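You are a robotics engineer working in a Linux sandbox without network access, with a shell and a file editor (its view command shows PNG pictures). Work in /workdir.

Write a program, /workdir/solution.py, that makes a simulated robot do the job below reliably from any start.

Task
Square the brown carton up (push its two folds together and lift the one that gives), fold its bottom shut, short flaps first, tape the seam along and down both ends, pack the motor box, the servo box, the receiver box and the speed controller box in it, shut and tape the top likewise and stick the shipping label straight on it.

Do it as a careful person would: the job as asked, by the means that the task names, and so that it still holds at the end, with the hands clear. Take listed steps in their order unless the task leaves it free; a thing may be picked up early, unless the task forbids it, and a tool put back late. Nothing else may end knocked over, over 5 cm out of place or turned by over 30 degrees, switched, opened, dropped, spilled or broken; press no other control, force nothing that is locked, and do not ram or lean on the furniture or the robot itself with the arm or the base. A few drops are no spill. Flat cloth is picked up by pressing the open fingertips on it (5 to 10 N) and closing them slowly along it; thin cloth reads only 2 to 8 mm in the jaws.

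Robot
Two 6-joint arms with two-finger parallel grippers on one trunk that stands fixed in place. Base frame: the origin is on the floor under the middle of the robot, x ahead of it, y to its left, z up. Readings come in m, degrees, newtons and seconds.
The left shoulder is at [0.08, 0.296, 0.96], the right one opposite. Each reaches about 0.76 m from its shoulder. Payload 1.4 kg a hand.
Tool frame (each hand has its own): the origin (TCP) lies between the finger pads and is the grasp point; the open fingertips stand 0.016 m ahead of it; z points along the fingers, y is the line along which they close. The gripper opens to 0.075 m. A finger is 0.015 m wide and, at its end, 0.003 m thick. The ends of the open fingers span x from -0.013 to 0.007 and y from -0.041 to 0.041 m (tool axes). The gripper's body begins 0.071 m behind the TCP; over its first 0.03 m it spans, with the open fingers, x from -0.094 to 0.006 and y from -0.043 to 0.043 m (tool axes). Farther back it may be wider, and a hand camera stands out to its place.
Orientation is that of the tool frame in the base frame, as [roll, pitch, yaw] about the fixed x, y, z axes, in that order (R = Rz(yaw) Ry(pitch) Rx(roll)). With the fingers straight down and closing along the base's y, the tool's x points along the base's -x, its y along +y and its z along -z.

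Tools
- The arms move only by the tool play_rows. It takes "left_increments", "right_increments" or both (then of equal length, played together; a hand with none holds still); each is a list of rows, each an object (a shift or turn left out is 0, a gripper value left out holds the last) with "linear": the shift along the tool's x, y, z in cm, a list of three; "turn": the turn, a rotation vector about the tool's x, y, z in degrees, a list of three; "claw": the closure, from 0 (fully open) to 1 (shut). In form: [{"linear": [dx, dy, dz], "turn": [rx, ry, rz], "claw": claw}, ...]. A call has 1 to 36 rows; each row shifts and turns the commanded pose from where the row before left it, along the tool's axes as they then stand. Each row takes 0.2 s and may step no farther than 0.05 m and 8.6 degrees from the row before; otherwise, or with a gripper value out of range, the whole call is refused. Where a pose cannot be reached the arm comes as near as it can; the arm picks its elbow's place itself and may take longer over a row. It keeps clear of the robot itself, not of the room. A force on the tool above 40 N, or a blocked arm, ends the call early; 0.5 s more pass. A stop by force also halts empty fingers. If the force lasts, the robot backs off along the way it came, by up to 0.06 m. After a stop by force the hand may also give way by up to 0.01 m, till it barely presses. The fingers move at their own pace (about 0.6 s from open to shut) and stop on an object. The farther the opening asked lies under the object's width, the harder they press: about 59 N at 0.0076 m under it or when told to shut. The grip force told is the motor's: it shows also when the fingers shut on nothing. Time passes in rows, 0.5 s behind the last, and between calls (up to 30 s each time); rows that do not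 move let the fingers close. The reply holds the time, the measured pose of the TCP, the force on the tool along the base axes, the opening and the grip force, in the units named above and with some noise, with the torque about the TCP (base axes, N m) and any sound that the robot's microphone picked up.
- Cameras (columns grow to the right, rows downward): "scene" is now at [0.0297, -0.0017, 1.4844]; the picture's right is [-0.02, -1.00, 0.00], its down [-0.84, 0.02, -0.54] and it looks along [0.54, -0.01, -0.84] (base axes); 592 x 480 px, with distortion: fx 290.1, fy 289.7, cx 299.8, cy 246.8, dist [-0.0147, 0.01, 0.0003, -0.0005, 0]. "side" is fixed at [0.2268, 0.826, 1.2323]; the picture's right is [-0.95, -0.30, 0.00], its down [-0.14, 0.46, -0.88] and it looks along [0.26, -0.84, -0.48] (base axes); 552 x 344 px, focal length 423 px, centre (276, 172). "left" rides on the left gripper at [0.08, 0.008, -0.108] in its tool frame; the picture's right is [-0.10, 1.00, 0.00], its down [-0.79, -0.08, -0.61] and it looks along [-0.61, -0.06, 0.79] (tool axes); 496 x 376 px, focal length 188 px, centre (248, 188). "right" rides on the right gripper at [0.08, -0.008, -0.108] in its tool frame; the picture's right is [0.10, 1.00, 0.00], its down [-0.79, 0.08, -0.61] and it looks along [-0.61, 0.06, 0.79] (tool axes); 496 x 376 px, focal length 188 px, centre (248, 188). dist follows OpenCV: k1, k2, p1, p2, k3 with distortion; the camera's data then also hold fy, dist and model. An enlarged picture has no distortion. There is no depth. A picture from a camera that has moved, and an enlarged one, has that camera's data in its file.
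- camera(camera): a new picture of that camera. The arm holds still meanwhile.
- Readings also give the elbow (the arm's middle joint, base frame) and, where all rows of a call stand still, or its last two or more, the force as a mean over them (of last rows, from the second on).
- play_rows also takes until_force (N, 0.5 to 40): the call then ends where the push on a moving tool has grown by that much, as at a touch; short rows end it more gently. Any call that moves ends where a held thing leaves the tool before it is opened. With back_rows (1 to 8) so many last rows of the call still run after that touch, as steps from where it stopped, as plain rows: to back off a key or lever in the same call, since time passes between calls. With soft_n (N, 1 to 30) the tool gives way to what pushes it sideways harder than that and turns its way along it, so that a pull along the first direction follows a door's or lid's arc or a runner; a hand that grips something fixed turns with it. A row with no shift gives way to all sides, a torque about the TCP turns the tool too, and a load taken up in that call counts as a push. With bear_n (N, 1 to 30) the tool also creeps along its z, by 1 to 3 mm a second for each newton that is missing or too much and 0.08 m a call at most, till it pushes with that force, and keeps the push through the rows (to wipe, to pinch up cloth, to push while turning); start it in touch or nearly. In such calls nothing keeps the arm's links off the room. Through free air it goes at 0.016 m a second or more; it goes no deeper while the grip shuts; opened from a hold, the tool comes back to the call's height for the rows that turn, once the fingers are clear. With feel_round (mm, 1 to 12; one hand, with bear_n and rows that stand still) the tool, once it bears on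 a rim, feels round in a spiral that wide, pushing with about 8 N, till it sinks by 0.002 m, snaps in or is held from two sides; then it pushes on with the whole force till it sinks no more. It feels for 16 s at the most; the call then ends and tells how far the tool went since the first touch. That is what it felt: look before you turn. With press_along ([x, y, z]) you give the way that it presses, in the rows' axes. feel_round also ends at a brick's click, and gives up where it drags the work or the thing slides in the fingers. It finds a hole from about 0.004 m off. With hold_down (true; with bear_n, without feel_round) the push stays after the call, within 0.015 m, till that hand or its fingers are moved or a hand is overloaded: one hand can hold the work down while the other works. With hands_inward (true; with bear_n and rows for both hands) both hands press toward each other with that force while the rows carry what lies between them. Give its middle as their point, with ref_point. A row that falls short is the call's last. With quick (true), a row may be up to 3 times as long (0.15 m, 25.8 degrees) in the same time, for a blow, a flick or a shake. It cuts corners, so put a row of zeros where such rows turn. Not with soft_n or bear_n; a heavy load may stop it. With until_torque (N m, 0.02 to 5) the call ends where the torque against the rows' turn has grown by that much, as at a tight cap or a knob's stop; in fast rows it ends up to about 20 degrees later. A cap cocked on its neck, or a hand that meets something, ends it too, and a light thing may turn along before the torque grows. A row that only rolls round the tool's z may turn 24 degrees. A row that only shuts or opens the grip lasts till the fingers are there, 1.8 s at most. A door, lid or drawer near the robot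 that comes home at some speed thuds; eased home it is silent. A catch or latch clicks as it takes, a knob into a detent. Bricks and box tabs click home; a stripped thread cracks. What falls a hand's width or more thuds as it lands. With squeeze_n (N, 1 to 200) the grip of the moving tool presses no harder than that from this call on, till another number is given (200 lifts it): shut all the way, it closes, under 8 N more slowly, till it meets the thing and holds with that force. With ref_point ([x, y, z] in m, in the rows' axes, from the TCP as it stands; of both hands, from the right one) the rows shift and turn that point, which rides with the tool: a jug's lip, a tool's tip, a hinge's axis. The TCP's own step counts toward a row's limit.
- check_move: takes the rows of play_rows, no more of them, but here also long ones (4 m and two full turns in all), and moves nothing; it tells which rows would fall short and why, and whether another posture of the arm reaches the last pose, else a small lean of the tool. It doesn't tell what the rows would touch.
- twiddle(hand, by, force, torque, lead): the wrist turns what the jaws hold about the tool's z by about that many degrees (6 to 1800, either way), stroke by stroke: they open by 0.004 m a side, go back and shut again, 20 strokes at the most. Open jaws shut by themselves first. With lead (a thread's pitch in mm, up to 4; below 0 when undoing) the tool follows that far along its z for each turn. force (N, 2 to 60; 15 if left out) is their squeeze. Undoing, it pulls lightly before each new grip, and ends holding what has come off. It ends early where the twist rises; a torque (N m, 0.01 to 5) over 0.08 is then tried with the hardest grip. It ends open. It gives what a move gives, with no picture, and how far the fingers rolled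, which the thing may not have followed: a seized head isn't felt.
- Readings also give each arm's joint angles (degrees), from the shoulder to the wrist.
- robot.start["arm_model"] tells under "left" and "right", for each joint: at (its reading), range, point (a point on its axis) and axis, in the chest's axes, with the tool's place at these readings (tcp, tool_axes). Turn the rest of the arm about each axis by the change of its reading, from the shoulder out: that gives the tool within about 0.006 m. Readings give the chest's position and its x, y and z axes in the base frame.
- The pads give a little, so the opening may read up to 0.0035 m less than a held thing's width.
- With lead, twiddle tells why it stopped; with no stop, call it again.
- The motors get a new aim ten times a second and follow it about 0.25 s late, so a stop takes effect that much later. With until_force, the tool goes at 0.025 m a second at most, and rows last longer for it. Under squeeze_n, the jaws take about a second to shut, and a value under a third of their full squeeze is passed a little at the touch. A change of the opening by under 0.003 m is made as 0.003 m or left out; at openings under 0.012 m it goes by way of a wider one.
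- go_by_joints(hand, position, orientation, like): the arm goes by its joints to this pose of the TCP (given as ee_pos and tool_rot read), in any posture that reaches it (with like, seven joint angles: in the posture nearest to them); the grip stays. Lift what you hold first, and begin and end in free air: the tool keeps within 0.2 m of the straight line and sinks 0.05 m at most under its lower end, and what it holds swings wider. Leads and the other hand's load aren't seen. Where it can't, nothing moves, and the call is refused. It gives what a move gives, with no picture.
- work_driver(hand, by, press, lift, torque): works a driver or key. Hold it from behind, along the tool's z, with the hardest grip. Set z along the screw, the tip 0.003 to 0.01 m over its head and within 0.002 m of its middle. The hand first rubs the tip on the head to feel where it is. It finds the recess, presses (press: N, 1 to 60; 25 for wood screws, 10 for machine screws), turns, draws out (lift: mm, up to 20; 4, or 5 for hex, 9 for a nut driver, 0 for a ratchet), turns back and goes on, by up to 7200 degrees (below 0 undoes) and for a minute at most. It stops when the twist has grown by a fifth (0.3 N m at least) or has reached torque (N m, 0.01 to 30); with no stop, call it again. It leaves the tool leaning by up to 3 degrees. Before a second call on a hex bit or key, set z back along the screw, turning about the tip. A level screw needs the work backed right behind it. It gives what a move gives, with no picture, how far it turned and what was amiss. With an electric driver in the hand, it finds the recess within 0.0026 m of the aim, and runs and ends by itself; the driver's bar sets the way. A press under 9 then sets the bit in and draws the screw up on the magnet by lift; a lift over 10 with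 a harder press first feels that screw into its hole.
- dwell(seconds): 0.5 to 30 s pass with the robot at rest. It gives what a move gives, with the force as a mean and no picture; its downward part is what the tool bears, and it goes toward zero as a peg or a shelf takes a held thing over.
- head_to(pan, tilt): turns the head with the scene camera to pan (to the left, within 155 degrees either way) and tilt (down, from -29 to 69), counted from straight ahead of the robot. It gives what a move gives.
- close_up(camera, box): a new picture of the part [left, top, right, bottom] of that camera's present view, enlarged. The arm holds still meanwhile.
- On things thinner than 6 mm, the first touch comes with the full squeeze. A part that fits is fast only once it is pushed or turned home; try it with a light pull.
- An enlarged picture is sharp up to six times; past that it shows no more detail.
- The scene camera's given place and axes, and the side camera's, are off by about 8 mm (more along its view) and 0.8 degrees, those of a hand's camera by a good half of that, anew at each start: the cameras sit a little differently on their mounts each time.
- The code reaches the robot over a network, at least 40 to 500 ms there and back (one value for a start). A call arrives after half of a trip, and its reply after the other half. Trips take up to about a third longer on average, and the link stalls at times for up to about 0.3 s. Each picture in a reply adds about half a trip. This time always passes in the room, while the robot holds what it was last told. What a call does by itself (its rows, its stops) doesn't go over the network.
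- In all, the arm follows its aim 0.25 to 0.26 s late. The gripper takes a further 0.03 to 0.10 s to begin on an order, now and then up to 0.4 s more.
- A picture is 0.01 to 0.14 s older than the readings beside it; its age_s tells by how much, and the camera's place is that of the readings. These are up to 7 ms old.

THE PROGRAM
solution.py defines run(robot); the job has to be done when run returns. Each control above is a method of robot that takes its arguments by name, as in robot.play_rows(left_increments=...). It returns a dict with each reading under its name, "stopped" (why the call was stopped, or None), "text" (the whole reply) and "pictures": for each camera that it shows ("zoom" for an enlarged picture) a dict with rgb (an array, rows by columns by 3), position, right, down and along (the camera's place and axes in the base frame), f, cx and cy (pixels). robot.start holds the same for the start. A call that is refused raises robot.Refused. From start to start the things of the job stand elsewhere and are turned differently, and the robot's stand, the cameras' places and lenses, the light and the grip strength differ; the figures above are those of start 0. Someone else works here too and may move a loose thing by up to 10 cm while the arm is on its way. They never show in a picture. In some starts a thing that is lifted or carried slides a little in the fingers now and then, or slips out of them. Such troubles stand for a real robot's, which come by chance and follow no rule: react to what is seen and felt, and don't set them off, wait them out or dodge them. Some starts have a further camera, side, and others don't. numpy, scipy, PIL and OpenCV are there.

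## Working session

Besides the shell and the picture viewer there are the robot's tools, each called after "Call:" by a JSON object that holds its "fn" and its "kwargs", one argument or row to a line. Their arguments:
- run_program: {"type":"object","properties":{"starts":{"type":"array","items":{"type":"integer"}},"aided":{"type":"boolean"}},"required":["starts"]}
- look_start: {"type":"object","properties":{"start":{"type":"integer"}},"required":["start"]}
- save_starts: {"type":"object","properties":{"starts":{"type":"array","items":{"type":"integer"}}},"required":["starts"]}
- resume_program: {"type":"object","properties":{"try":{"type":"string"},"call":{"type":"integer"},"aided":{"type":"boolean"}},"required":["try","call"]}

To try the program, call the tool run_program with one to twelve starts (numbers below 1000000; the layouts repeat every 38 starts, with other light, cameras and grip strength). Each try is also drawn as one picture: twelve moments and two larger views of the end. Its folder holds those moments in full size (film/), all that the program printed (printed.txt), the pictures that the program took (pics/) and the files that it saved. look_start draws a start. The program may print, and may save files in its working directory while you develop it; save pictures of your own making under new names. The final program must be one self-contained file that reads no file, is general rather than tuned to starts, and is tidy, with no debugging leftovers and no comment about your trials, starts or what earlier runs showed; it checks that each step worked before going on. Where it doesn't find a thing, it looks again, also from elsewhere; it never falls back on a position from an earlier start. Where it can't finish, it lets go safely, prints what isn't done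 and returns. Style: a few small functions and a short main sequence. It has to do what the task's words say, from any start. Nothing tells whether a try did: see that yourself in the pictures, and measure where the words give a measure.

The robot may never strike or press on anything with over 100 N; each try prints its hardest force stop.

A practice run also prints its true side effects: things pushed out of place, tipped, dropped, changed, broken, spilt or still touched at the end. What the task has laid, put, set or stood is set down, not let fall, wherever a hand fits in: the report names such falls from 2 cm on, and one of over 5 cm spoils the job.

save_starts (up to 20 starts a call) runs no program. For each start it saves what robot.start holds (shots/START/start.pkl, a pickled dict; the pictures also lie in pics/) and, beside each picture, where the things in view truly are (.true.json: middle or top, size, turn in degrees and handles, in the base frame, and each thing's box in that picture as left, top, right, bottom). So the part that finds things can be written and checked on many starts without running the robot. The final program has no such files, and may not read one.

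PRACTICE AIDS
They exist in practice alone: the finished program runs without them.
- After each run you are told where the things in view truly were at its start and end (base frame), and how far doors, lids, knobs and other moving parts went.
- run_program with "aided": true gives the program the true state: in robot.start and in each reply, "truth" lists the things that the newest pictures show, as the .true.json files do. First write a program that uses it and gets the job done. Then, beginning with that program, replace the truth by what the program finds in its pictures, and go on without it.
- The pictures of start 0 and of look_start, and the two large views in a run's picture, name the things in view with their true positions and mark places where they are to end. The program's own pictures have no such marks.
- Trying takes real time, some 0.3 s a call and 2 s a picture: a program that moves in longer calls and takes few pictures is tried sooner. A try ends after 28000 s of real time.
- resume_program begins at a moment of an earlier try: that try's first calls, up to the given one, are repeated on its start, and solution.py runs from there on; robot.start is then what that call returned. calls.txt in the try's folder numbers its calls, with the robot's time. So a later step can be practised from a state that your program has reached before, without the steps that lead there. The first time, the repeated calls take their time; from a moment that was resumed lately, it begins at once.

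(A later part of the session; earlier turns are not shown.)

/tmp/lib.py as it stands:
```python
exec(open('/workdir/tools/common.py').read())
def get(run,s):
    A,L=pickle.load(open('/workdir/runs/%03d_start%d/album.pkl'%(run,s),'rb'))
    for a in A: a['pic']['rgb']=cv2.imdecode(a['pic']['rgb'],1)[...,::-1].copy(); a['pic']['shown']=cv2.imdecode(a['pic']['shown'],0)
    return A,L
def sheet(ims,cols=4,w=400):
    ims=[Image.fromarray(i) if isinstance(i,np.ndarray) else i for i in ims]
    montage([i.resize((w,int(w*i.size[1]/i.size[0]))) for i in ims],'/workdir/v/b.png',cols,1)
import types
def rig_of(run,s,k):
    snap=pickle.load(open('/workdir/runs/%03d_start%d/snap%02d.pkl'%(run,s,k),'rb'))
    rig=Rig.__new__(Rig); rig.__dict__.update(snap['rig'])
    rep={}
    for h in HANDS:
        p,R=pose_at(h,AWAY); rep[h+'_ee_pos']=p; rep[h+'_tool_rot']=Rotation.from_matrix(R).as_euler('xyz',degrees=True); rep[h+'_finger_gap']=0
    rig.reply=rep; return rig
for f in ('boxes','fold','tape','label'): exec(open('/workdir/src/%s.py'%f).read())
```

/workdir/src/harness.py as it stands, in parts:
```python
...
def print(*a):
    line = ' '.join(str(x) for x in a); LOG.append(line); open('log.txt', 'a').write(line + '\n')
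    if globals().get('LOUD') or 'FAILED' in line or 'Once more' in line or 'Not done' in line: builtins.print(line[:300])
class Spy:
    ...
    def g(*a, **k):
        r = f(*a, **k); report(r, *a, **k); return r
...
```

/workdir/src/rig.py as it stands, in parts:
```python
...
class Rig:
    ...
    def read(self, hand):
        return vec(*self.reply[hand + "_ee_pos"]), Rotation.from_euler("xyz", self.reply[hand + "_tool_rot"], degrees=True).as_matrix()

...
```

```bash
cd /workdir; cat /tmp/dry.out | cut -c1-150 | grep -v "^$" | head -50; for s in 27; do echo "--- $s"; sed -n '/== 14/,$p' runs/129_start$s/log.txt | grep -v "heard: rip" | cut -c1-150; done
```

```text
1 calls 36 cpu 8 10 FAIL clear_table Trouble('there is no room for the carton') ['go', 'clear_table', 'persist']
0 calls 381 cpu 20 5 lay_strai:fixed -2(lay_straight/drag_flat) tape_seam:arms -1(start_strip/roll_tape) tape_seam:arms -3(start_strip/roll_tape)
2 calls 364 cpu 14 4 tape_seam:arms 0(start_strip/roll_tape) tape_seam:arms -2(start_strip/roll_tape)
3 calls 348 cpu 12 3 tape_seam:arms -1(start_strip/roll_tape) tape_seam:arms -3(start_strip/roll_tape)
4 calls 354 cpu 15 3 tape_seam:arms -1(start_strip/roll_tape) tape_seam:arms -3(start_strip/roll_tape)
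6 calls 325 cpu 12 1 square_up:feeder 1(square_up/push_folds) tape_seam:arms -1(start_strip/roll_tape) tape_seam:arms -3(start_strip/roll_tape)
5 calls 378 cpu 19 5 tape_seam:arms -1(start_strip/roll_tape) tape_seam:arms -3(start_strip/roll_tape)
7 calls 351 cpu 14 3 tape_seam:arms -1(start_strip/roll_tape) tape_seam:arms -3(start_strip/roll_tape)
8 calls 354 cpu 14 3 tape_seam:arms -1(start_strip/roll_tape) pack:motor  0(take_box/pick_up) tape_seam:arms -3(start_strip/roll_tape)
10 calls 352 cpu 14 3 tape_seam:arms -1(start_strip/roll_tape) tape_seam:arms -3(start_strip/roll_tape)
9 calls 353 cpu 15 3 tape_seam:arms -1(start_strip/roll_tape) tape_seam:arms -3(start_strip/roll_tape)
11 calls 355 cpu 16 3 tape_seam:arms -1(start_strip/roll_tape) pack:motor  0(take_box/pick_up) tape_seam:arms -3(start_strip/roll_tape)
12 calls 379 cpu 27 5 tape_seam:arms -1(start_strip/roll_tape) tape_seam:arms -3(start_strip/roll_tape)
13 calls 341 cpu 15 2 tape_seam:arms -1(start_strip/roll_tape) tape_seam:arms -3(start_strip/roll_tape)
15 calls 335 cpu 14 2 tape_seam:arms -1(start_strip/roll_tape) tape_seam:arms -3(start_strip/roll_tape)
14 calls 387 cpu 31 6 tape_seam:arms -1(start_strip/roll_tape) tape_seam:arms -3(start_strip/roll_tape)
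17 calls 353 cpu 15 3 tape_seam:arms 0(start_strip/roll_tape) tape_seam:arms -2(start_strip/roll_tape)
16 calls 364 cpu 32 4 tape_seam:arms -1(start_strip/roll_tape) tape_seam:arms -3(start_strip/roll_tape)
19 calls 339 cpu 16 2 tape_seam:arms -1(start_strip/roll_tape) tape_seam:arms -3(start_strip/roll_tape)
18 calls 364 cpu 19 4 tape_seam:arms -1(start_strip/roll_tape) tape_seam:arms -3(start_strip/roll_tape)
20 calls 351 cpu 75 3 tape_seam:arms -1(start_strip/roll_tape) tape_seam:arms -3(start_strip/roll_tape)
21 calls 389 cpu 110 6 tape_seam:arms -1(start_strip/roll_tape) tape_seam:arms -3(start_strip/roll_tape)
22 calls 341 cpu 114 2 tape_seam:arms -1(start_strip/roll_tape) pack:motor  0(take_box/pick_up) tape_seam:arms -3(start_strip/roll_tape)
23 calls 390 cpu 175 6 tape_seam:arms -1(start_strip/roll_tape) tape_seam:arms -3(start_strip/roll_tape)
24 calls 380 cpu 106 5 tape_seam:arms -1(start_strip/roll_tape) tape_seam:arms -3(start_strip/roll_tape)
26 calls 341 cpu 31 2 tape_seam:arms -1(start_strip/roll_tape) pack:servo  0(take_box/pick_up) tape_seam:arms -3(start_strip/roll_tape)
25 calls 399 cpu 43 7 tape_seam:arms -1(start_strip/roll_tape) tape_seam:arms -3(start_strip/roll_tape)
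27 calls 353 cpu 39 3 tape_seam:arms -1(start_strip/roll_tape) tape_seam:arms -3(start_strip/roll_tape)
28 calls 352 cpu 40 3 tape_seam:arms -1(start_strip/roll_tape) tape_seam:arms -3(start_strip/roll_tape)
29 calls 402 cpu 36 7 tape_seam:arms -1(start_strip/roll_tape) tape_seam:arms -3(start_strip/roll_tape)
30 calls 364 cpu 45 4 tape_seam:arms -1(start_strip/roll_tape) tape_seam:arms -3(start_strip/roll_tape)
32 calls 12 cpu 26 9 FAIL clear_table Trouble('there is no room for the carton') ['go', 'clear_table', 'persist']
31 calls 353 cpu 41 3 lay_strai:fixed -8(lay_straight/drag_flat) tape_seam:arms -1(start_strip/roll_tape) tape_seam:arms -3(start_strip/roll_tape)
33 calls 367 cpu 33 4 tape_seam:arms -1(start_strip/roll_tape) tape_seam:arms -3(start_strip/roll_tape)
34 calls 353 cpu 36 3 tape_seam:arms -1(start_strip/roll_tape) tape_seam:arms -3(start_strip/roll_tape)
35 calls 364 cpu 22 4 tape_seam:arms -1(start_strip/roll_tape) tape_seam:arms -3(start_strip/roll_tape)
36 calls 342 cpu 52 2 tape_seam:arms -1(start_strip/roll_tape) tape_seam:arms -3(start_strip/roll_tape)
37 calls 353 cpu 63 3 tape_seam:arms -1(start_strip/roll_tape) tape_seam:arms -3(start_strip/roll_tape)
--- 27
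== 14 fold_short_flaps done: call 597, clock 1528, cpu 13
   #598 carton r270 377 3 91 90 | -12 -12 s0.15 err -1 0 0 0 ?
   #599 carton r270 377 3 91 90 |  s0.15 err -1 0 0 0 ?
   #608 carton r270 428 74 38 92 |  s0.09 err -3 -1 0 0 ?
   #622 carton r270 424 85 40 90 | 54 54 s0.16 err -1 -2 0 0 ?
== 15 fold_long_flaps done: call 622, clock 1622, cpu 11
   #623 carton r270 424 85 40 90 |  s0.16 err -2 -2 0 0 ?
   #625 carton r270 424 85 40 90 |  s0.16 err -2 -2 0 0 ?
   #627 carton r270 424 85 40 90 | 54 54 s0.16 err -2 -2 0 0 ?
   #628 carton r270 424 85 40 90 |  s0.16 err -2 -2 0 0 ?
   #637 carton r270 423 76 38 90 |  s0.16 err -1 0 0 0 ?
   #638 note tape gun [0.37   0.4525 0.749 ] [-5. -6.  0.] -2
   #640 handle 7 7 0 ('err', '0 2 0', 0.0)
   #646 gun in hand 67 -18 16
   #650 gun in hand 67 -19 16
   #650 carton r270 425 72 35 90 |  s0.12 err -2 1 -1 1 1 flaps ? 90 ? 90 89 90 90 90
   #653 roller (-0.14, -0.04, -8) at -143 -7 -39 al -8 shift 0 5 gap 22
   #654 roller (-0.116, -0.04, -8, 5) at -116 -3 -38 al -9 shift 0 8 gap 22
   #655 roller (-0.092, 0.024, -6) at -90 2 26 al -7 shift 4 6 gap 22
   #656 roller (-0.088, 0.012, -6, 0, 2) at -89 4 16 al -6 shift 4 4 gap 22
   #657 roller (-0.085, 0.012, -6, 0, 8) at -89 0 14 al -6 shift 4 3 gap 22
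   #658 roller (-0.063, 0.012, -2, 0, 8) at -67 -2 14 al -2 shift 4 5 gap 22
   #660 tape_seam heard: snap
   #660 roller (-0.005, 0.012, 8, 0, 8) at -12 -1 13 al 9 shift 4 5 gap 22
   #661 roller (0.055, 0.012, 25, 0, 8) at 50 -1 12 al 25 shift 4 6 gap 22
   #662 gun in hand 68 -22 15
   #662 carton r270 425 71 35 90 |  s0.10 err -2 0 0 1 1 flaps 90 ? ? 90 90 53 90 90
   #665 roller (0.085, 0.012, 47, 0, 2) at 88 4 11 al 46 shift 4 3 gap 22
   #666 roller (0.112, -0.010819903388083897, 49) at 96 1 9 al 52 shift 4 2 gap 22
   #667 roller (0.11800000000000001, -0.010819903388083897, 49) at 102 0 9 al 53 shift 4 3 gap 22
   #668 roller (0.12400000000000001, -0.010819903388083897, 49) at 108 0 9 al 53 shift 4 3 gap 22
   #669 roller (0.13, -0.010819903388083897, 49) at 114 0 9 al 53 shift 4 2 gap 22
   #670 roller (0.136, -0.010819903388083897, 49) at 134 0 -5 al 49 shift 4 2 gap 22
   #672 roller (0.12, -0.012, 52, -5) at 131 0 -13 al 51 shift 12 3 gap 22
   #673 roller (0.12, -0.012, 52, -5) at 130 2 -15 al 50 shift 7 1 gap 22
   #674 roller (0.12, -0.012, 52, -5) at 129 2 -16 al 49 shift 2 0 gap 22
   #675 roller (0.12, -0.061, 55, -5) at 129 2 -65 al 52 shift 2 -2 gap 22
   #676 roller (0.12, -0.061, 45, -5) at 129 -1 -60 al 44 shift 2 -1 gap 22
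   #677 roller (0.12, -0.061, 35, -5) at 135 2 -56 al 32 shift 2 -3 gap 22
   #678 roller (0.12, -0.061, 28, -5) at 139 3 -52 al 24 shift 2 -5 gap 22
   #679 roller (0.12, -0.061, 21, -5) at 141 4 -47 al 17 shift 2 -8 gap 22
   #680 roller (0.145, -0.055, 38) at 146 -10 -53 al 37 shift 2 -1 gap 22
   #688 note tape gun [0.3738 0.4556 0.749 ] [-105.  357. -238.] 43
   #690 carton r270 423 87 28 90 |  s0.09 err -3 -1 0 0 ?
   #691 bare 5 of 15
   #692 carton r270 423 87 28 90 |  s0.10 err -3 -1 0 0 ?
   #693 bare 5 of 15
   #694 carton r270 423 87 28 90 |  s0.10 err -3 -1 0 0 ?
   #703 carton r270 422 77 37 90 |  s0.11 err -3 0 0 0 ?
   #704 note tape gun [0.3729 0.4649 0.749 ] [-5. -6.  0.] -3
   #706 handle 7 7 0 ('err', '0 3 0', -0.9)
   #712 gun in hand 68 -19 10
   #716 gun in hand 68 -19 10
   #716 carton r270 425 70 34 90 |  s0.12 err -2 0 0 1 1 flaps ? 90 ? 90 89 90 90 90
   #719 roller (-0.14, -0.04, -8) at -144 -6 -39 al -8 shift 0 5 gap 22
   #720 roller (-0.116, -0.04, -8, 5) at -115 -2 -38 al -9 shift 0 6 gap 22
   #721 roller (-0.092, 0.024, -6) at -90 1 27 al -7 shift 5 6 gap 22
   #722 roller (-0.088, 0.012, -6, 0, 2) at -88 -2 15 al -6 shift 5 7 gap 22
   #723 tape_seam heard: snap, rip
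   #723 roller (-0.085, 0.012, -6, 0, 8) at -88 -2 11 al -6 shift 5 8 gap 22
   #724 roller (-0.063, 0.012, -2, 0, 8) at -68 1 11 al -2 shift 5 8 gap 22
   #730 tape_seam heard: snap
   #734 note tape gun [0.3738 0.4556 0.749 ] [  -0.  -13. -102.] 2
   #736 carton r270 425 70 34 90 |  s0.11 err -2 0 0 1 ?
   #737 bare 10 of 15
   #738 carton r270 425 70 34 90 |  s0.10 err -2 0 0 1 ?
   #739 bare 10 of 15
   #740 carton r270 425 70 34 90 | 87 87 s0.15 err -2 0 0 1 ?
   #741 carton r270 425 70 34 90 |  s0.15 err -2 0 0 1 ?
   #742 note tape gun [0.3704 0.4511 0.749 ] [-5. -6.  0.] -3
   #744 handle 7 6 0 ('err', '-1 2 0', -1.0)
   #750 gun in hand 67 -19 9
   #754 gun in hand 68 -18 9
   #754 carton r270 425 70 34 90 |  s0.12 err -2 0 0 1 1 flaps 90 ? ? 90 90 90 90 90
   #757 roller (-0.14, -0.04, -8) at -142 -8 -38 al -9 shift 0 5 gap 22
   #758 roller (-0.116, -0.04, -8, 5) at -115 -2 -37 al -9 shift 0 7 gap 22
   #759 roller (-0.092, 0.024, -6) at -89 0 26 al -7 shift 5 7 gap 22
   #760 roller (-0.088, 0.012, -6, 0, 2) at -86 -2 14 al -7 shift 5 8 gap 22
   #761 tape_seam heard: snap, rip
   #761 roller (-0.085, 0.012, -6, 0, 8) at -87 -2 12 al -6 shift 5 9 gap 22
   #762 roller (-0.063, 0.012, -2, 0, 8) at -69 1 12 al -2 shift 5 9 gap 22
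   #768 tape_seam heard: snap
   #772 note tape gun [0.3738 0.4556 0.749 ] [   3.   -0. -103.] 1
   #774 carton r270 425 70 34 90 |  s0.11 err -2 0 0 1 ?
   #775 bare 10 of 15
FAILED in tape_seam call 775 File "solution.py", line 2094, in run | File "solution.py", line 1818, in tape_seam | File "solution.py", line 995, in pe
```

```bash
cd /workdir; sed -n 1,255p src/tape.py
```

```text
# the grip for taping, with the hand's camera toward the roll
TAPING = rot(Y, -10) @ rot(Z, 180)


def gun_grip(gun, grip=TAPING):
    """The hand's pose on the gun's handle, in a grip given as its turn against the gun."""
    roller, axes = gun
    return roller + axes @ vec(-0.21, 0.033, -0.004), axes @ grip @ DOWN


def in_hand(points, grip=TAPING):
    """Points of the gun in the axes of the hand that holds it."""
    p, R = gun_grip((np.zeros(3), LEVEL), grip)
    return (points - p) @ R


def gun_ease(rig, guns, grip):
    return rig.ease("left", [up(gun_grip(gun, grip), height) for gun in guns for height in (0.01, 0.1)], 0.06, ["tape gun", "right", "table"])


def moving_grip(rig, *guns):
    """The grip with the most room at all these places of the gun."""
    return max([rot(Y, -lean) for lean in range(0, 51, 5)] + [TAPING], key=lambda grip: min(gun_ease(rig, guns, grip), 0.03))


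def gun_balls(grip=TAPING):
    return np.column_stack([in_hand(GUN_BALLS[:, :3], grip), GUN_BALLS[:, 3]])


def take_gun(rig, grip):
    park(rig, ["left"])
    gun = find(rig, "tape gun")
    rig.travel("left", up(gun_grip(gun, grip), 0.07), opening=0.06)
    gun = spot_handle(rig.picture("left"), gun)
    if gun is None:
        raise Trouble("the tape gun has been moved")
    pose = gun_grip(gun, grip)
    pick_up(rig, "left", "tape gun", pose, gun_balls(grip), 0.021, FULL)
    rig.home = rig.home or gun
    rig.weight["left"] = 4.0, in_hand(vec(-0.125, 0.04, 0), grip)
    must(rig, {"left": [up(pose, 0.1)]}, step=0.02)


def put_gun(rig, gun, grip):
    set_down(rig, "left", gun_grip(gun, grip))
    note(rig, "tape gun", gun)


def gun_rests(rig, home):
    """Places for the gun at which the hand can take it either way round, the handiest first."""
    front, _, left = rig.edges
    others = rig.things["feeder"] + rig.things["card"] + [(vec(*rig.station, TABLE), LEVEL, vec(0.3, 0.2, 0.1))]
    others += [block for name in BOXES for block in rig.things.get(name, ())]
    for spot, turn in itertools.product(table_spots(rig, vec(0.36, 0.42), 0.05), (0, -10, 10)):
        axes = rot(Z, heading(spot - vec(0.06, 0.3, 0)) + 85 + turn)
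        gun = spot + 0.029 * Z - axes @ vec(-0.21, 0.033, 0), axes
        hub = gun[0] + axes @ HUB_PLACE
        if hub[0] > front + 0.065 and hub[1] < left - 0.09 and clearance(np.column_stack([gun[0] + GUN_BALLS[:, :3] @ axes.T, GUN_BALLS[:, 3]]), others) > 0.015:
            if gun_ease(rig, [gun], TAPING) > 0.02 and gun_ease(rig, [gun, home], moving_grip(rig, gun, home)) > 0.004:
                yield gun


def move_gun(rig, goal, slack):
    def there():
        park(rig)
        roller, axes = find(rig, "tape gun")
        return np.linalg.norm(roller - goal[0] + (axes - goal[1]) @ HUB_PLACE) < slack and np.linalg.norm(turn_of(axes.T @ goal[1])) < 10

    def act():
        grip = moving_grip(rig, rig.seen["tape gun"], goal)
        take_gun(rig, grip)
        put_gun(rig, goal, grip)
    persist(rig, there, act, "the tape gun does not come to its place")


def ready_gun(rig):
    """Lays the gun across, so that the hand can take it in the turned grip."""
    park(rig)
    rig.rest = next(gun_rests(rig, find(rig, "tape gun")), None)
    if rig.rest is None:
        raise Trouble("there is no room to turn the tape gun")
    move_gun(rig, rig.rest, 0.03)


def return_gun(rig):
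    if rig.home:
        move_gun(rig, rig.home, 0.03)


def holding(rig, height, down=0.0, back=0.0, dip=0.0):
    """The right hand's aim with its open fingers on both long flaps, near the far end. dip: how far the left finger is turned down."""
    top, s, n = stance(rig, HINGE[rig.roll] + 0.007)
    lean = rot(Z, -122) @ s
    R = frame(-Z * cosd(70) - lean * sind(70), x=lean) @ rot(Z, -dip)
    return loaded("right", at(top + 0.058 * s - 0.008 * n + height * Z, R), -down * Z - back * s)


def hold_flaps(rig):
    """Presses the long flaps shut, the left one first, lest a fingertip get under it."""
    rig.travel("right", holding(rig, 0.085, dip=12), opening=OPEN)
    expect_flaps(rig, 0, 90)
    must(rig, {"right": [holding(rig, 0.06, dip=12), holding(rig, 0.03, 4, dip=12), holding(rig, 0.012, 7, dip=10), holding(rig, 0.003, 10), holding(rig, 0, 15, 2)]}, step=0.02)
    follow_carton(rig, 0.03)


def roller_at(rig, along, height, tilt, ahead=0.0, down=0.0):
    """The left hand's aim for the gun's roller at a place by the seam, pushing ahead and down."""
    top, s, n = stance(rig, HINGE[rig.roll] + 0.002)
    nose = -Z * cosd(tilt) - s * sind(tilt)
    gun = top + along * s + height * Z, np.column_stack([nose, np.cross(nose, n), -n])
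    return loaded("left", gun_grip(gun), ahead * s - down * Z, in_hand(np.zeros(3)))


def taping_room(rig, place, yaw):
    """The least room that the carton, the arms and the gun would have while taping at a place."""
    trial, fixed, rooms = copy.copy(rig), FIXED + rig.things["feeder"] + rig.things["card"], []
    for trial.roll in HINGE:
        trial.carton = np.r_[place, yaw, 90, np.zeros(8)]
        points = (-0.15, -0.02, -8), (-0.14, -0.04, -8), (-0.118, 0.022, -8), (0.135, -0.008, 55), (0.118, -0.06, 55), (0.16, -0.06, 35)
        left = np.array([joints_for("left", *roller_at(trial, *point)) for point in points])
        right = np.array([joints_for("right", *pose) for pose in (holding(trial, 0), holding(trial, 0.085), long_tip(trial, "right", 0, 0.07, 0.038))])
        balls, (middle, s, n) = arm_balls("left", left, 0.02, gun_balls()), stance(trial, TABLE + 0.05)
        rooms += [clearance(balls, fixed).min(), clearance(balls[:3], [], arm_balls("right", right, OPEN)[0]).min() - 0.015, 2 * leeway(left), 2 * leeway(right),
                  clearance(np.r_[middle, 0.12][None], fixed)]
    return min(rooms)


def choose_station(rig):
    """Settles where the carton stands while it is shut and taped, and the heading of its seam."""
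    near = rolling_place(rig)[0]
    trials = [(vec(x, y), yaw) for x in np.arange(near, max(near, 0.44) + 0.011, 0.01) for y in np.arange(0, 0.11, 0.02) for yaw in range(24, 46, 3)]
    rig.station, rig.seam = max(trials, key=lambda trial: taping_room(rig, *trial))


def roller_place(rig):
    """Where the roller is: along the seam, across it and over it."""
    (p, R), (top, s, n) = rig.pose("left"), stance(rig, HINGE[rig.roll] + 0.002)
    return (p + R @ in_hand(np.zeros(3)) - top) @ np.column_stack([s, n, Z])


def roll_tape(rig, shift, *legs):
    """Leads the roller along legs of way points, shifted along and across the seam, and steers it back onto the seam after each."""
    _, s, n = stance(rig)
    for leg in legs:
        rig.move({"left": [(p + shift[0] * s + shift[1] * n, R) for p, R in [roller_at(rig, *point) for point in leg]]}, step=0.009, turn=5)
        shift[1] -= np.clip(0.7 * roller_place(rig)[1], -0.008, 0.008)


def clamp(rig, back, height, ahead=0.0, down=0.0):
    """The right hand's aim with one finger on the taped seam and the other behind the near end wall."""
    top, s, n = stance(rig, HINGE[rig.roll] + 0.002)
    R = frame(s * sind(30) - Z * cosd(30), x=n)
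    point = TIP + 0.039 * np.sign(R[:, 1] @ s) * Y
    return loaded("right", at(top - (0.0464 + back) * s + height * Z, R, point), ahead * s - down * Z, point)


def start_strip(rig, shift):
    """Rolls the tape up the near end and onto the held flaps, and takes the holding hand away. Tells whether it has taken."""
    p, R = roller_at(rig, -0.15, -0.02, -8)
    rig.travel("left", (p - 0.05 * stance(rig)[2], R))
    must(rig, {"left": [(p, R)]}, step=0.015)
    rig.heard = ""
    roll_tape(rig, shift, [(-0.14, -0.04, -8)], [(-0.116, -0.04, -8, 5)])
    shift[0] = np.clip(roller_place(rig)[0] + 0.12, -0.01, 0.025)
    roll_tape(rig, shift, [(-0.12, -0.04, -8, 4.5), (-0.12, -0.002, -8, 4.5), (-0.12, 0.012, -8, 4), (-0.114, 0.024, -8, 2), (-0.092, 0.024, -6)])
    for height in (0.034, 0.044):
        if roller_place(rig)[0] < shift[0] - 0.106:
            roll_tape(rig, shift, [(-0.088, height, -6)])
    roll_tape(rig, shift, [(-0.088, 0.012, -6, 0, 2)])
    if roller_place(rig)[0] < shift[0] - 0.104:
        return False
    roll_tape(rig, shift, [(-0.085, 0.012, -6, 0, 8)], [(-0.063, 0.012, -2, 0, 8)])
    p, R = holding(rig, 0.05)
    must(rig, {"right": [(p, R), (p + 0.015 * Z + 0.11 * stance(rig)[2], R)]})
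    return "rip" in rig.heard and "snap" not in rig.heard


def lay_strip(rig, shift):
    """Rolls the tape along the seam till the roller drops over the far edge, while the right hand keeps the carton from sliding."""
    roll_tape(rig, shift, [(-0.005, 0.012, 8, 0, 8)], [(0.055, 0.012, 25, 0, 8)])
    follow_carton(rig, 0.03)
    rig.travel("right", clamp(rig, 0.02, 0.03))
    rig.move({"right": [clamp(rig, 0.01, 0.005), clamp(rig, 0, 0, 0, 10)]}, step=0.01)
    roll_tape(rig, shift, [(0.075, 0.012, 38, 0, 5), (0.085, 0.012, 47, 0, 2)])
    edge, _, level = roller_place(rig)
    for along in np.arange(0.112, 0.16, 0.006):
        roll_tape(rig, shift, [(along, level - 0.022, 49)])
        ahead, _, height = roller_place(rig)
        if height < level - 0.013:
            break
        if height > level - 0.005:
            edge = ahead
    shift[0] = np.clip(edge + 0.019, ahead - 0.02, ahead - 0.002) - 0.12


def end_strip(rig, shift):
    """Rolls the tape down the far end, where the blade cuts it as the gun is tilted."""
    rig.move({"right": [clamp(rig, 0, 0, 4, 10)]})
    rig.heard = ""
    roll_tape(rig, shift, [(0.12, -0.012, 52), (0.12, -0.012, 52, -5)])
    for _ in range(2):
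        if "rip" not in rig.heard:
            shift[0] -= 0.005
            roll_tape(rig, shift, [(0.12, -0.012, 52, -5)])
    roll_tape(rig, shift, [(0.12, -0.03, 54, -5), (0.12, -0.061, 55, -5)])
    for tilt in (45, 35, 28, 21):
        if "snap" not in rig.heard:
            roll_tape(rig, shift, [(0.12, -0.061, tilt, -5)])
    roll_tape(rig, shift, [(0.125, -0.06, 38), (0.145, -0.055, 38)])
    rig.move({"right": [clamp(rig, 0, 0, 0, 5), clamp(rig, 0.01, 0.03), clamp(rig, 0.03, 0.06)]})


def run_tape(rig):
    if bare_seam(rig) > 7:
        fold_long_flaps(rig)
    move_carton(rig, rig.station, rig.seam)
    take_gun(rig, TAPING)
    if follow_carton(rig, 0.11) > 0.012:
        raise Trouble("the carton has been moved")
    hold_flaps(rig)
    shift = np.zeros(2)
    if start_strip(rig, shift):
        lay_strip(rig, shift)
        end_strip(rig, shift)
    else:
        rig.move({"left": [up(rig.pose("left"), 0.03), roller_at(rig, -0.15, 0.04, -8)]}, step=0.02)
        rig.move({"right": [up(rig.pose("right"), 0.07)]})
        expect_flaps(rig, 0, 55)
    park(rig, ["right"])
    put_gun(rig, rig.rest, TAPING)


def bare_spots(rig, pic, line):
    """At how many places of a line the colour is neither fuller nor glossier than that of the card on either side."""
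    def colour(aside):
        u, v = np.clip(project(pic, line + np.multiply.outer((-aside, aside), stance(rig)[2])[:, None]).astype(int), 0, np.array(pic["shown"].shape[::-1]) - 1).T
        return colours(pic["rgb"])[1:, v, u]
    return ((1, 2) @ np.maximum(colour(0.005).min(axis=2) - colour(0.04).max(axis=2), 0) < 0.11).sum()


def tail(rig, end):
    """Places down the near (-1) or the far (1) end of the carton that the tape should cover."""
    top, s, _ = stance(rig, HINGE[rig.roll] + 0.002)
    return [top + 0.109 * end * s - depth * Z for depth in (0.012, 0.018, 0.024)]


def bare_seam(rig):
    """At how many of fifteen places along the seam and down the near end the head sees no tape."""
    find_carton(rig)
    top, s, _ = stance(rig, HINGE[rig.roll] + 0.002)
    return bare_spots(rig, rig.picture("scene", top, 0.2), [top + along * s for along in np.linspace(-0.095, 0.095, 12)] + tail(rig, -1))
```

```bash
cd /workdir; cat > /tmp/e2.py <<'E'
exec(open('/tmp/lib.py').read())
A,L=get(129,27); ims=[]
for a in A:
    if a['call'] in (640,646,650,662,691,704,716,737,775): ims.append(a['pic']['rgb']); print(a['call'],a['camera'])
sheet(ims,3,560)
E
python3 /tmp/e2.py; sed -n '/== 15/,$p' runs/129_start27/log.txt | grep "heard" | tr '\n' ' ' | sed 's/tape_seam heard://g'; echo; grep -h "gun in hand" runs/12[069]_start*/log.txt | awk '{print $7}' | sort -n | uniq -c | tr '\n' ';'; grep -c "snap" runs/12[069]_start*/log.txt | tr '\n' ' '
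```

```text
640 left
646 scene
650 scene
662 scene
691 scene
704 scene
716 scene
737 scene
775 scene
   #654  rip    #660  snap    #720  rip    #723  snap, rip    #724  rip    #726  rip    #730  snap    #758  rip    #761  snap, rip    #762  rip    #768  snap 
      4 3;      5 4;      5 5;      8 6;      5 7;     24 8;     42 9;     36 10;     17 11;      2 12;      3 13;      1 14;      1 15;      2 16;      2 34;runs/120_start10/log.txt:3 runs/120_start11/log.txt:3 runs/120_start12/log.txt:0 runs/120_start13/log.txt:1 runs/120_start15/log.txt:3 runs/120_start4/log.txt:0 runs/120_start8/log.txt:0 runs/120_start9/log.txt:3 runs/126_start16/log.txt:6 runs/126_start17/log.txt:1 runs/126_start18/log.txt:3 runs/126_start20/log.txt:3 runs/126_start21/log.txt:3 runs/126_start22/log.txt:3 runs/126_start4/log.txt:3 runs/126_start8/log.txt:5 runs/129_start23/log.txt:3 runs/129_start24/log.txt:5 runs/129_start25/log.txt:3 runs/129_start26/log.txt:3 runs/129_start27/log.txt:8 runs/129_start28/log.txt:3 runs/129_start29/log.txt:3 runs/129_start30/log.txt:5 runs/129_start31/log.txt:3 runs/129_start33/log.txt:0 runs/129_start34/log.txt:3 runs/129_start35/log.txt:3 
```

View /workdir/v/b.png

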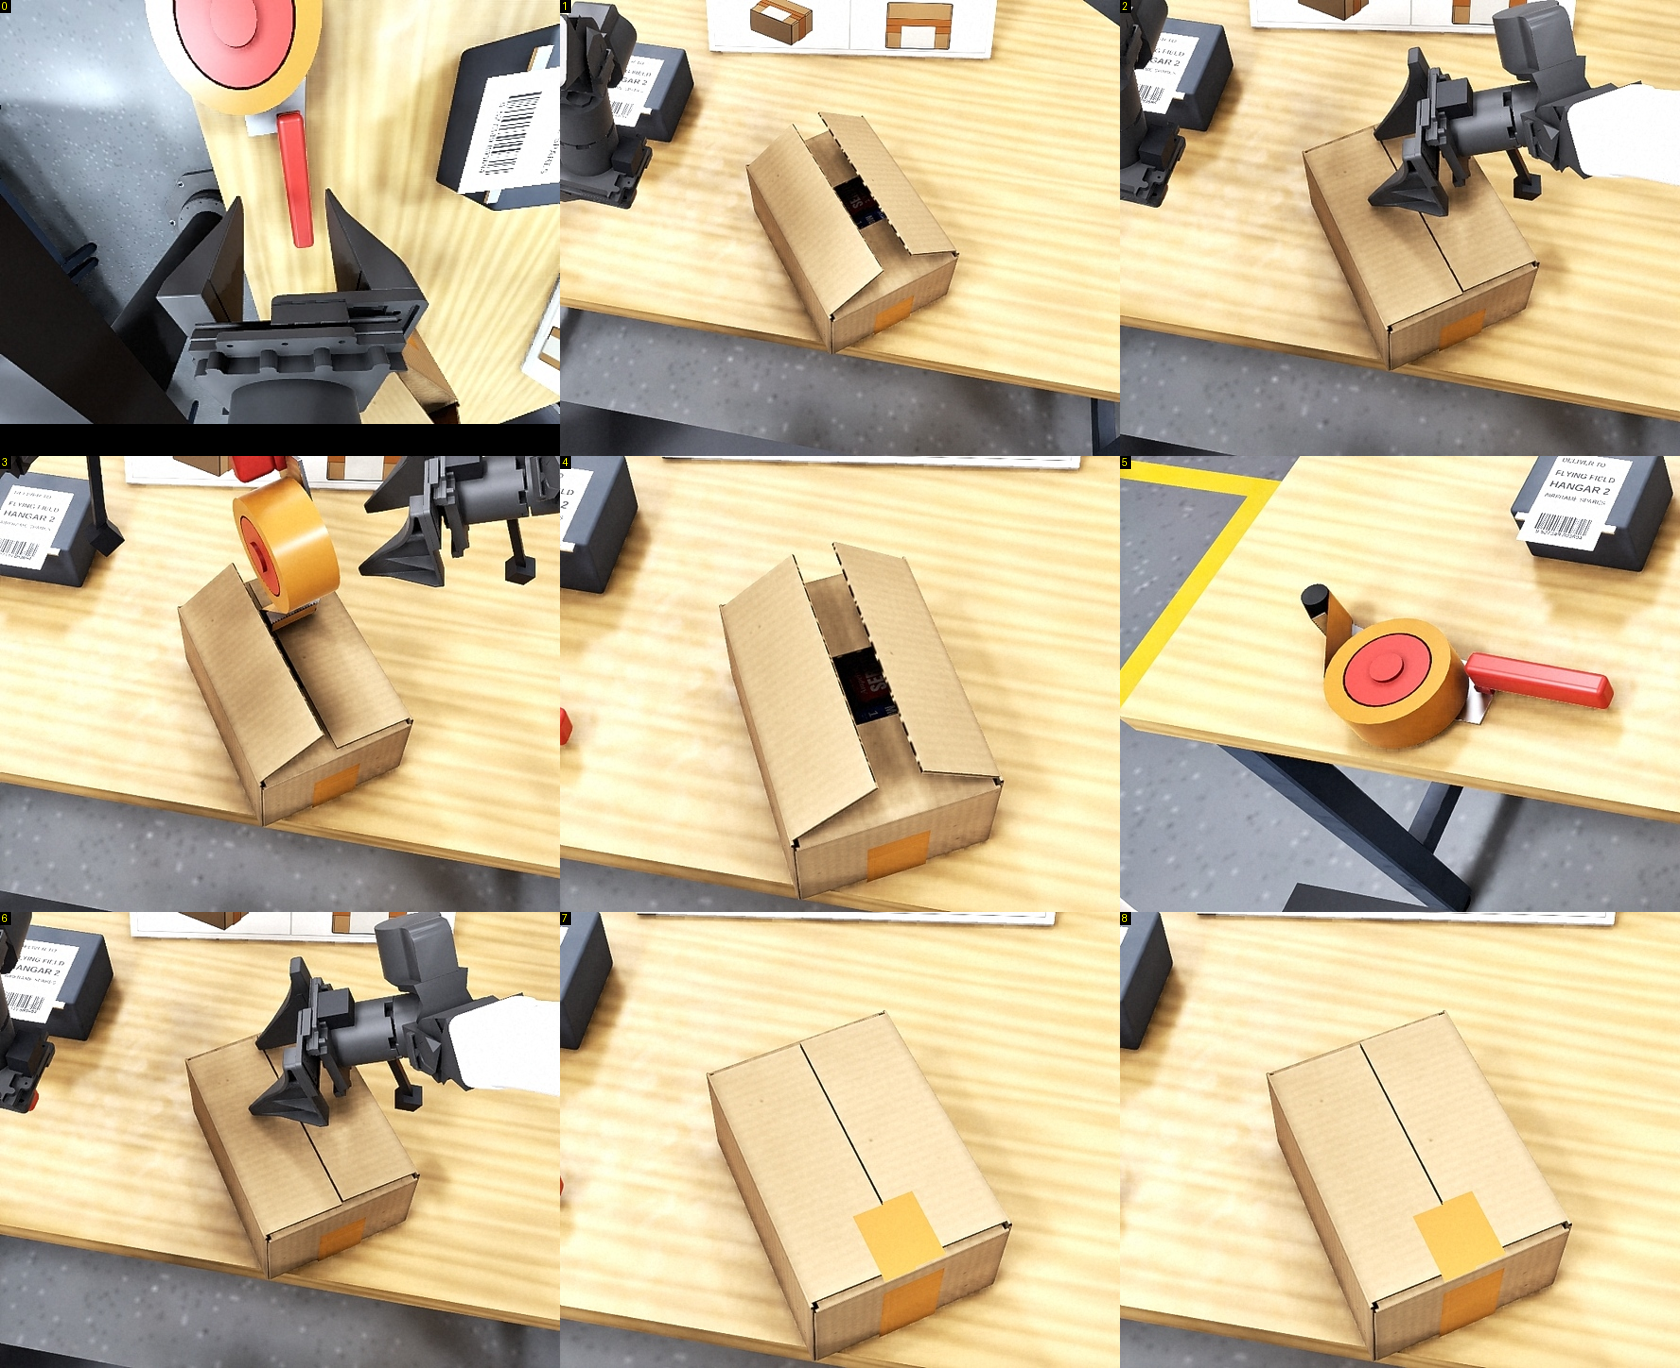

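```bash
cd /workdir; cat > tools/passes.py <<'E'
import re,glob,sys
for f in sorted(glob.glob('/workdir/runs/%s_start*/log.txt'%(sys.argv[1] if len(sys.argv)>1 else '12[069]'))):
    L=open(f).read().split('\n'); heard={}
    for l in L:
        m=re.match(r'\s+#(\d+) tape_seam heard: (.*)',l)
        if m: heard[int(m[1])]=''.join(w[0] for w in m[2].split(', '))
    for i,l in enumerate(L):
        if 'roller (-0.14,' in l:
            c0=int(re.match(r'\s+#(\d+)',l)[1]); g=[x for x in L[:i] if 'gun in hand' in x][-1].split('hand ')[1]; car=[x for x in L[:i] if ' carton r' in x][-1].split()
            out=[]
            for x in L[i+1:i+25]:
                m=re.match(r'\s+#(\d+) roller \((.*?)\) at (\S+) (\S+) (\S+) al (\S+) shift (\S+)',x)
                if m:
                    if float(m[2].split(',')[0])>0 or m[2].startswith('-0.14'): break
                    out.append('%s,%s%s'%(m[3],m[5],'/'+heard[int(m[1])] if int(m[1]) in heard else ''))
            s=' '.join(out)
            if len(sys.argv)<3 or 's' in s: print(f.split('/')[3][:3]+f.split('start')[1].split('/')[0].rjust(3),car[2][1:].rjust(3),g.ljust(10),s)
E
python3 tools/passes.py
```

```text
120 10  90 63 -19 9   -108,-38/r -76,25/r -73,13 -72,9/r -53,9/r 1,8/rr
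120 10 270 64 -19 10  -114,-39/r -84,25/r -81,13 -80,9/r -63,9/r -7,8/rr
120 11  90 70 -20 9   -110,-45/r -80,21/r -75,16/r -76,13 -57,13/r -1,12/rr
120 11 270 70 -20 11  -114,-45/r -85,18/rr -81,16/r -82,14 -60,13/r -2,13/rr
120 13  90 65 -19 10  -113,-38/r -83,24/r -81,12 -79,9/r -61,9/r -7,8/rr
120 15  90 65 -20 8   -115,-39/r -85,27/r -82,13 -82,10/r -63,9/r -6,9/rr
120 15 270 66 -19 10  -115,-38/r -88,25/rr -85,13 -83,11/r -61,10/r -9,9/rr
120  9  90 68 -20 7   -113,-40/r -83,25/r -80,14/r -79,11 -61,11/r -5,10/rr
120  9 270 67 -20 8   -113,-41/r -81,24/rr -77,17/r -77,14 -57,14/r -3,13/rr
126 16  90 64 -16 8   -116,-40/r -85,25/r -83,13 -84,10/r -64,10/r -9,9/rr
126 16 270 66 -17 9   -116,-42/r -86,22/rr -82,14/r -82,11 -64,11 -6,10/sr
126 16 270 65 -17 10  -116,-43/r -86,23/r -83,12/r -83,10 -62,10/r -9,9/rr
126 17  90 68 -18 10  -108,-40/r -78,24/r -74,15 -72,12/r -55,12 2,11/rr
126 18  90 65 -16 9   -115,-42/r -84,22/r -80,12/r -80,9 -60,9/r -4,9/rr
126 18 270 65 -16 10  -115,-43/r -82,20/rr -80,14/r -80,10 -57,10/r -4,10/rr
126 20  90 65 -20 9   -109,-39/r -79,25/rr -76,14/r -77,11 -55,10/r -3,9/rr
126 20 270 60 -21 34  -111,-41 -81,23 -79,12 -80,9 -59,9
126 20 270 64 -21 9   -112,-39/r -80,24/r -78,14 -80,9/r -60,9/r -4,9/rr
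126 21  90 67 -19 10  -115,-40/r -85,23/r -81,18/r -82,15 -61,15/r -6,14/rr
126 21 270 68 -19 8   -113,-40/r -80,25/rr -78,15/r -78,11 -57,11/r -1,11/rr
126 22  90 67 -17 9   -115,-41/r -85,23/r -83,14/r -83,11 -64,11/r -8,10/rr
126 22 270 67 -18 10  -115,-40/r -85,24/rr -81,14 -81,11/r -61,11/r -4,10/rr
126  4  90 68 -17 8   -115,-41/r -84,25/rr -81,14/r -83,11 -62,10/r -7,10/rr
126  4 270 67 -18 10  -114,-41/r -85,24/rr -83,15 -84,11/r -63,9/r -12,9/rr
126  8  90 68 -17 9   -109,-37/r -79,26/r -76,16 -77,13/sr -56,12/r
126  8  90 68 -17 10  -110,-37/r -78,28/r -78,16/r -79,12 -59,12/r -3,12/rr
126  8 270 67 -18 10  -115,-39/r -84,26/r -81,14/r -83,11 -63,11/r -5,11/rr
129 23  90 64 -22 8   -112,-41/r -80,23/rr -78,13/r -79,10 -60,9/r -2,9/rr
129 23 270 65 -22 11  -113,-39/r -81,23/rr -77,14/r -78,10 -58,10/r -6,9/rr
129 24  90 67 -16 9   -111,-42/r -82,22/rr -78,15/r -79,12 -60,12/r -3,11/rr
129 24 270 66 -16 10  -114,-41/r -86,23/r -82,15/sr -83,12 -62,12/r
129 24 270 65 -16 11  -115,-41/r -85,22/r -80,20/r -80,15 -60,15/r -3,14/rr
129 25  90 67 -21 10  -116,-40/r -86,24/rr -82,15/r -81,12 -63,12/r -7,11/rr
129 25 270 66 -21 10  -116,-39/r -87,24/rr -84,14 -83,12/r -64,11/r -8,10/rr
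129 26  90 67 -19 8   -110,-43/r -79,23/rr -75,15/r -75,11 -55,10/r 0,9/rr
129 26 270 65 -20 9   -115,-44/r -83,20/r -80,11/r -78,9 -59,8/r -4,8/rr
129 27  90 68 -19 9   -109,-37/r -82,26/r -78,14 -79,11/sr -59,10/r
129 27  90 68 -19 9   -115,-39/r -88,26/r -84,17/r -85,14 -66,12/r -10,12/rr
129 27 270 67 -19 16  -116,-38/r -90,26 -89,16 -89,14 -67,14 -12,13/s
129 27 270 68 -19 10  -115,-38/r -90,27 -88,15 -88,11/sr -68,11/r
129 27 270 68 -18 9   -115,-37/r -89,26 -86,14 -87,12/sr -69,12/r
129 28  90 69 -20 11  -115,-40/r -86,25/r -84,15/r -84,13 -64,13/r -9,13/rr
129 28 270 70 -20 11  -114,-37/r -86,26/r -83,16/r -83,14/r -65,14/r -10,13/rr
129 29  90 71 -19 8   -114,-39/r -82,26/rr -81,17 -83,14/r -63,14/r -7,14/rr
129 29 270 69 -20 8   -113,-39/r -82,27/r -80,14 -82,10/r -63,10/r -5,10/rr
129 30  90 68 -22 9   -118,-40/r -88,24/r -85,16/r -84,14 -64,14/r -8,13/rr
129 30 270 68 -22 10  -118,-42/r -88,24/r -84,16/sr -84,14 -64,14/r
129 30 270 68 -22 9   -118,-43/r -88,22/r -84,18/r -83,14 -64,13/r -9,13/rr
129 31  90 66 -19 10  -112,-41/r -83,22/r -77,14/r -76,11 -58,10 -4,10
129 31  90 65 -19 9   -111,-41/r -80,23/r -78,13/r -76,11 -58,10/r -2,9/rr
129 34  90 68 -20 10  -115,-40/r -85,24/rr -81,19/r -82,16 -64,16/r -4,15/rr
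129 34 270 68 -19 9   -114,-42/r -81,23/rr -78,19/r -78,15 -58,15/r -2,14/rr
129 35  90 63 -18 13  -111,-40/r -82,25/r -79,13 -77,10/r -56,10/r -3,9/rr
129 35 270 64 -19 10  -116,-39/r -89,24/r -84,17/r -84,15 -62,15/r -6,14/rr
```

```bash
cd /workdir; sed -n '/== 13/,$p' runs/129_start31/log.txt | grep -v "heard: rip$" | cut -c1-170 | head -60; sed -n '/== 8/,/== 9/p' runs/129_start31/log.txt | grep -v "heard: rip$" | cut -c1-120 | head -36;  cat > /tmp/e2.py <<'E'
exec(open('/tmp/lib.py').read())
A,L=get(129,31); ims=[]
for a in A:
    if a['call']>640 and a['camera']=='scene' and len(ims)<8: ims.append(a['pic']['rgb']); print(a['call'],end=' ')
A,L=get(129,33)
ims.append(A[-3]['pic']['rgb'])
sheet(ims,3,500)
E
python3 /tmp/e2.py
```

```text
== 13 pack done: call 621, clock 1415, cpu 27
   #624 carton r270 412 -7 90 90 | -54 -57 s0.11 err 0 1 0 -1 ?
   #625 carton r270 412 -7 90 90 |  s0.11 err 0 0 0 -1 ?
   #636 carton r270 411 -7 90 90 | 75 84 s0.16 err 0 2 0 -1 ?
== 14 fold_short_flaps done: call 636, clock 1487, cpu 12
   #637 carton r270 411 -7 90 90 | -15 -12 s0.16 err 0 2 0 -1 ?
   #638 carton r270 411 -7 90 90 |  s0.16 err 0 2 0 -1 ?
   #647 carton r270 436 53 37 90 |  s0.11 err 0 2 0 -1 ?
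   #660 carton r270 437 53 36 90 | 48 48 s0.15 err 0 1 0 0 ?
== 15 fold_long_flaps done: call 660, clock 1578, cpu 10
   #661 carton r270 437 53 36 90 |  s0.16 err 0 1 0 0 ?
   #663 carton r270 437 53 36 90 |  s0.16 err 0 1 0 0 ?
   #665 carton r270 437 53 36 90 | 48 48 s0.15 err 0 1 0 0 ?
   #666 carton r270 437 53 36 90 |  s0.16 err 0 1 0 0 ?
   #669 handle 1 6 0 ('err', '2 1 0', -1.2)
   #675 gun in hand 68 -19 10
   #679 gun in hand 67 -19 10
   #679 carton r270 439 48 34 90 |  s0.11 err 0 2 0 0 0 flaps ? 90 ? 90 90 88 90 90
   #680 tape_seam stopped in row 10 (left hand): the held thing left the tool; the commanded pose is now the measured one
Once more, since the left arm was stopped on its way.
   #687 carton r270 440 26 35 90 |  s0.11 err 1 1 0 0 ?
   #689 carton r270 440 26 35 90 |  s0.11 err 0 1 0 0 ?
   #691 carton r270 440 26 35 90 | 54 48 s0.17 err 0 1 0 0 ?
   #692 carton r270 440 26 35 90 |  s0.17 err 0 1 0 0 ?
   #696 stays? r270 546 140 23 90 |  s-0.01 err 113 165 0 11 0 flaps ? ? 90 ? 84 52 89 89
   #703 carton r270 468 7 24 90 |  s0.01 err -16 38 0 1 ?
   #704 carton r270 483 -28 23 90 |  s0.14 err -1 2 0 0 ?
Once more, since the left hand cannot reach [0.61 0.04 0.83].
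   #707 carton r270 483 -28 23 90 |  s0.14 err -1 2 0 0 ?
Once more, since the left hand cannot reach [0.61 0.04 0.83].
   #710 carton r270 483 -28 23 90 |  s0.14 err -1 2 0 0 ?
Once more, since the left hand cannot reach [0.61 0.04 0.83].
   #713 carton r270 483 -28 23 90 |  s0.14 err -1 2 0 0 ?
Once more, since the carton does not come to its place.
   #714 carton r270 483 -28 23 90 |  s0.13 err -1 2 0 0 ?
   #716 carton r270 483 -28 23 90 |  s0.14 err -1 2 0 0 ?
   #718 carton r270 483 -28 23 90 | 48 42 s0.17 err -1 2 0 0 ?
   #719 carton r270 483 -28 23 90 |  s0.17 err -1 2 0 0 ?
Once more, since the left hand cannot reach [0.61 0.04 0.83].
   #722 carton r270 483 -28 23 90 |  s0.17 err -1 2 0 0 ?
Once more, since the left hand cannot reach [0.61 0.04 0.83].
   #725 carton r270 483 -28 23 90 |  s0.17 err -1 2 0 0 ?
Once more, since the left hand cannot reach [0.61 0.04 0.83].
   #728 carton r270 483 -28 23 90 |  s0.17 err -1 2 0 0 ?
Once more, since the left hand cannot reach [0.61 0.04 0.83].
   #731 carton r270 483 -28 23 90 |  s0.17 err -1 2 0 0 ?
Once more, since the carton does not come to its place.
   #732 carton r270 483 -28 23 90 |  s0.17 err -1 2 0 0 ?
FAILED in tape_seam call 733 File "solution.py", line 2094, in run | File "solution.py", line 1818, in tape_seam | File "solution.py", line 995, in persist | raise Troubl
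== 8 fold_long_flaps done: call 315, clock 679, cpu 15
   #316 carton r90 434 55 37 92 |  s0.16 err 1 0 1 0 ?
   #318 carton r90 434 56 37 92 |  s0.16 err 1 1 1 0 ?
   #320 carton r90 434 55 37 92 | 57 54 s0.16 err 0 0 1 0 ?
   #321 carton r90 433 55 37 92 |  s0.16 err 0 0 1 0 ?
   #322 note tape gun [0.4286 0.469  0.749 ] [-0. -5.  0.] -1
   #324 handle 0 7 0 ('err', '2 2 0', -1.5)
   #330 gun in hand 66 -19 11
   #334 gun in hand 66 -19 10
   #334 carton r90 440 46 36 92 |  s0.08 err 1 1 1 0 1 flaps 90 89 90 90 ? ? ? 0
   #337 tape_seam the right forearm leant on something, up to 8 N
   #338 tape_seam the right forearm leant on something, up to 8 N
   #338 roller (-0.14, -0.04, -8) at -140 -3 -42 al -8 shift 0 2 gap 22
   #339 roller (-0.116, -0.04, -8, 5) at -112 0 -41 al -9 shift 0 2 gap 22
   #340 roller (-0.092, 0.024, -6) at -83 2 22 al -6 shift 8 1 gap 22
   #341 roller (-0.088, 0.012, -6, 0, 2) at -77 3 14 al -7 shift 8 -1 gap 22
   #342 roller (-0.085, 0.012, -6, 0, 8) at -76 -1 11 al -6 shift 8 -1 gap 22
   #343 roller (-0.063, 0.012, -2, 0, 8) at -58 -1 10 al -2 shift 8 0 gap 22
   #345 roller (-0.005, 0.012, 8, 0, 8) at -4 -2 10 al 9 shift 8 1 gap 22
   #346 tape_seam heard: snap
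   #346 roller (0.055, 0.012, 25, 0, 8) at 57 -1 9 al 26 shift 8 2 gap 22
   #347 gun in hand 68 -27 14
   #347 carton r90 437 48 36 92 |  s0.10 err 1 0 1 0 1 flaps 90 90 90 90 ? 2 ? ?
   #350 roller (0.085, 0.012, 47, 0, 2) at 98 4 9 al 46 shift 8 -1 gap 22
   #351 roller (0.112, -0.012699645564971475, 49) at 103 -1 7 al 53 shift 8 0 gap 22
   #352 roller (0.11800000000000001, -0.012699645564971475, 49) at 105 -3 7 al 54 shift 8 2 gap 22
   #353 roller (0.12400000000000001, -0.012699645564971475, 49) at 110 -1 7 al 54 shift 8 3 gap 22
   #354 roller (0.13, -0.012699645564971475, 49) at 119 -1 7 al 54 shift 8 3 gap 22
   #355 roller (0.136, -0.012699645564971475, 49) at 143 3 -10 al 49 shift 8 1 gap 22
   #357 roller (0.12, -0.012, 52, -5) at 135 1 -12 al 52 shift 18 1 gap 22
   #358 roller (0.12, -0.061, 55, -5) at 135 0 -61 al 55 shift 18 1 gap 22
   #359 roller (0.12, -0.061, 45, -5) at 134 -2 -62 al 46 shift 18 2 gap 22
   #360 tape_seam heard: snap
   #360 roller (0.12, -0.061, 35, -5) at 136 2 -58 al 36 shift 18 1 gap 22
   #361 roller (0.145, -0.055, 38) at 166 4 -55 al 37 shift 18 -2 gap 22
   #369 note tape gun [0.4261 0.4677 0.749 ] [ -71.  390. -311.] 48
641 647 650 660 661 662 663 664 
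```

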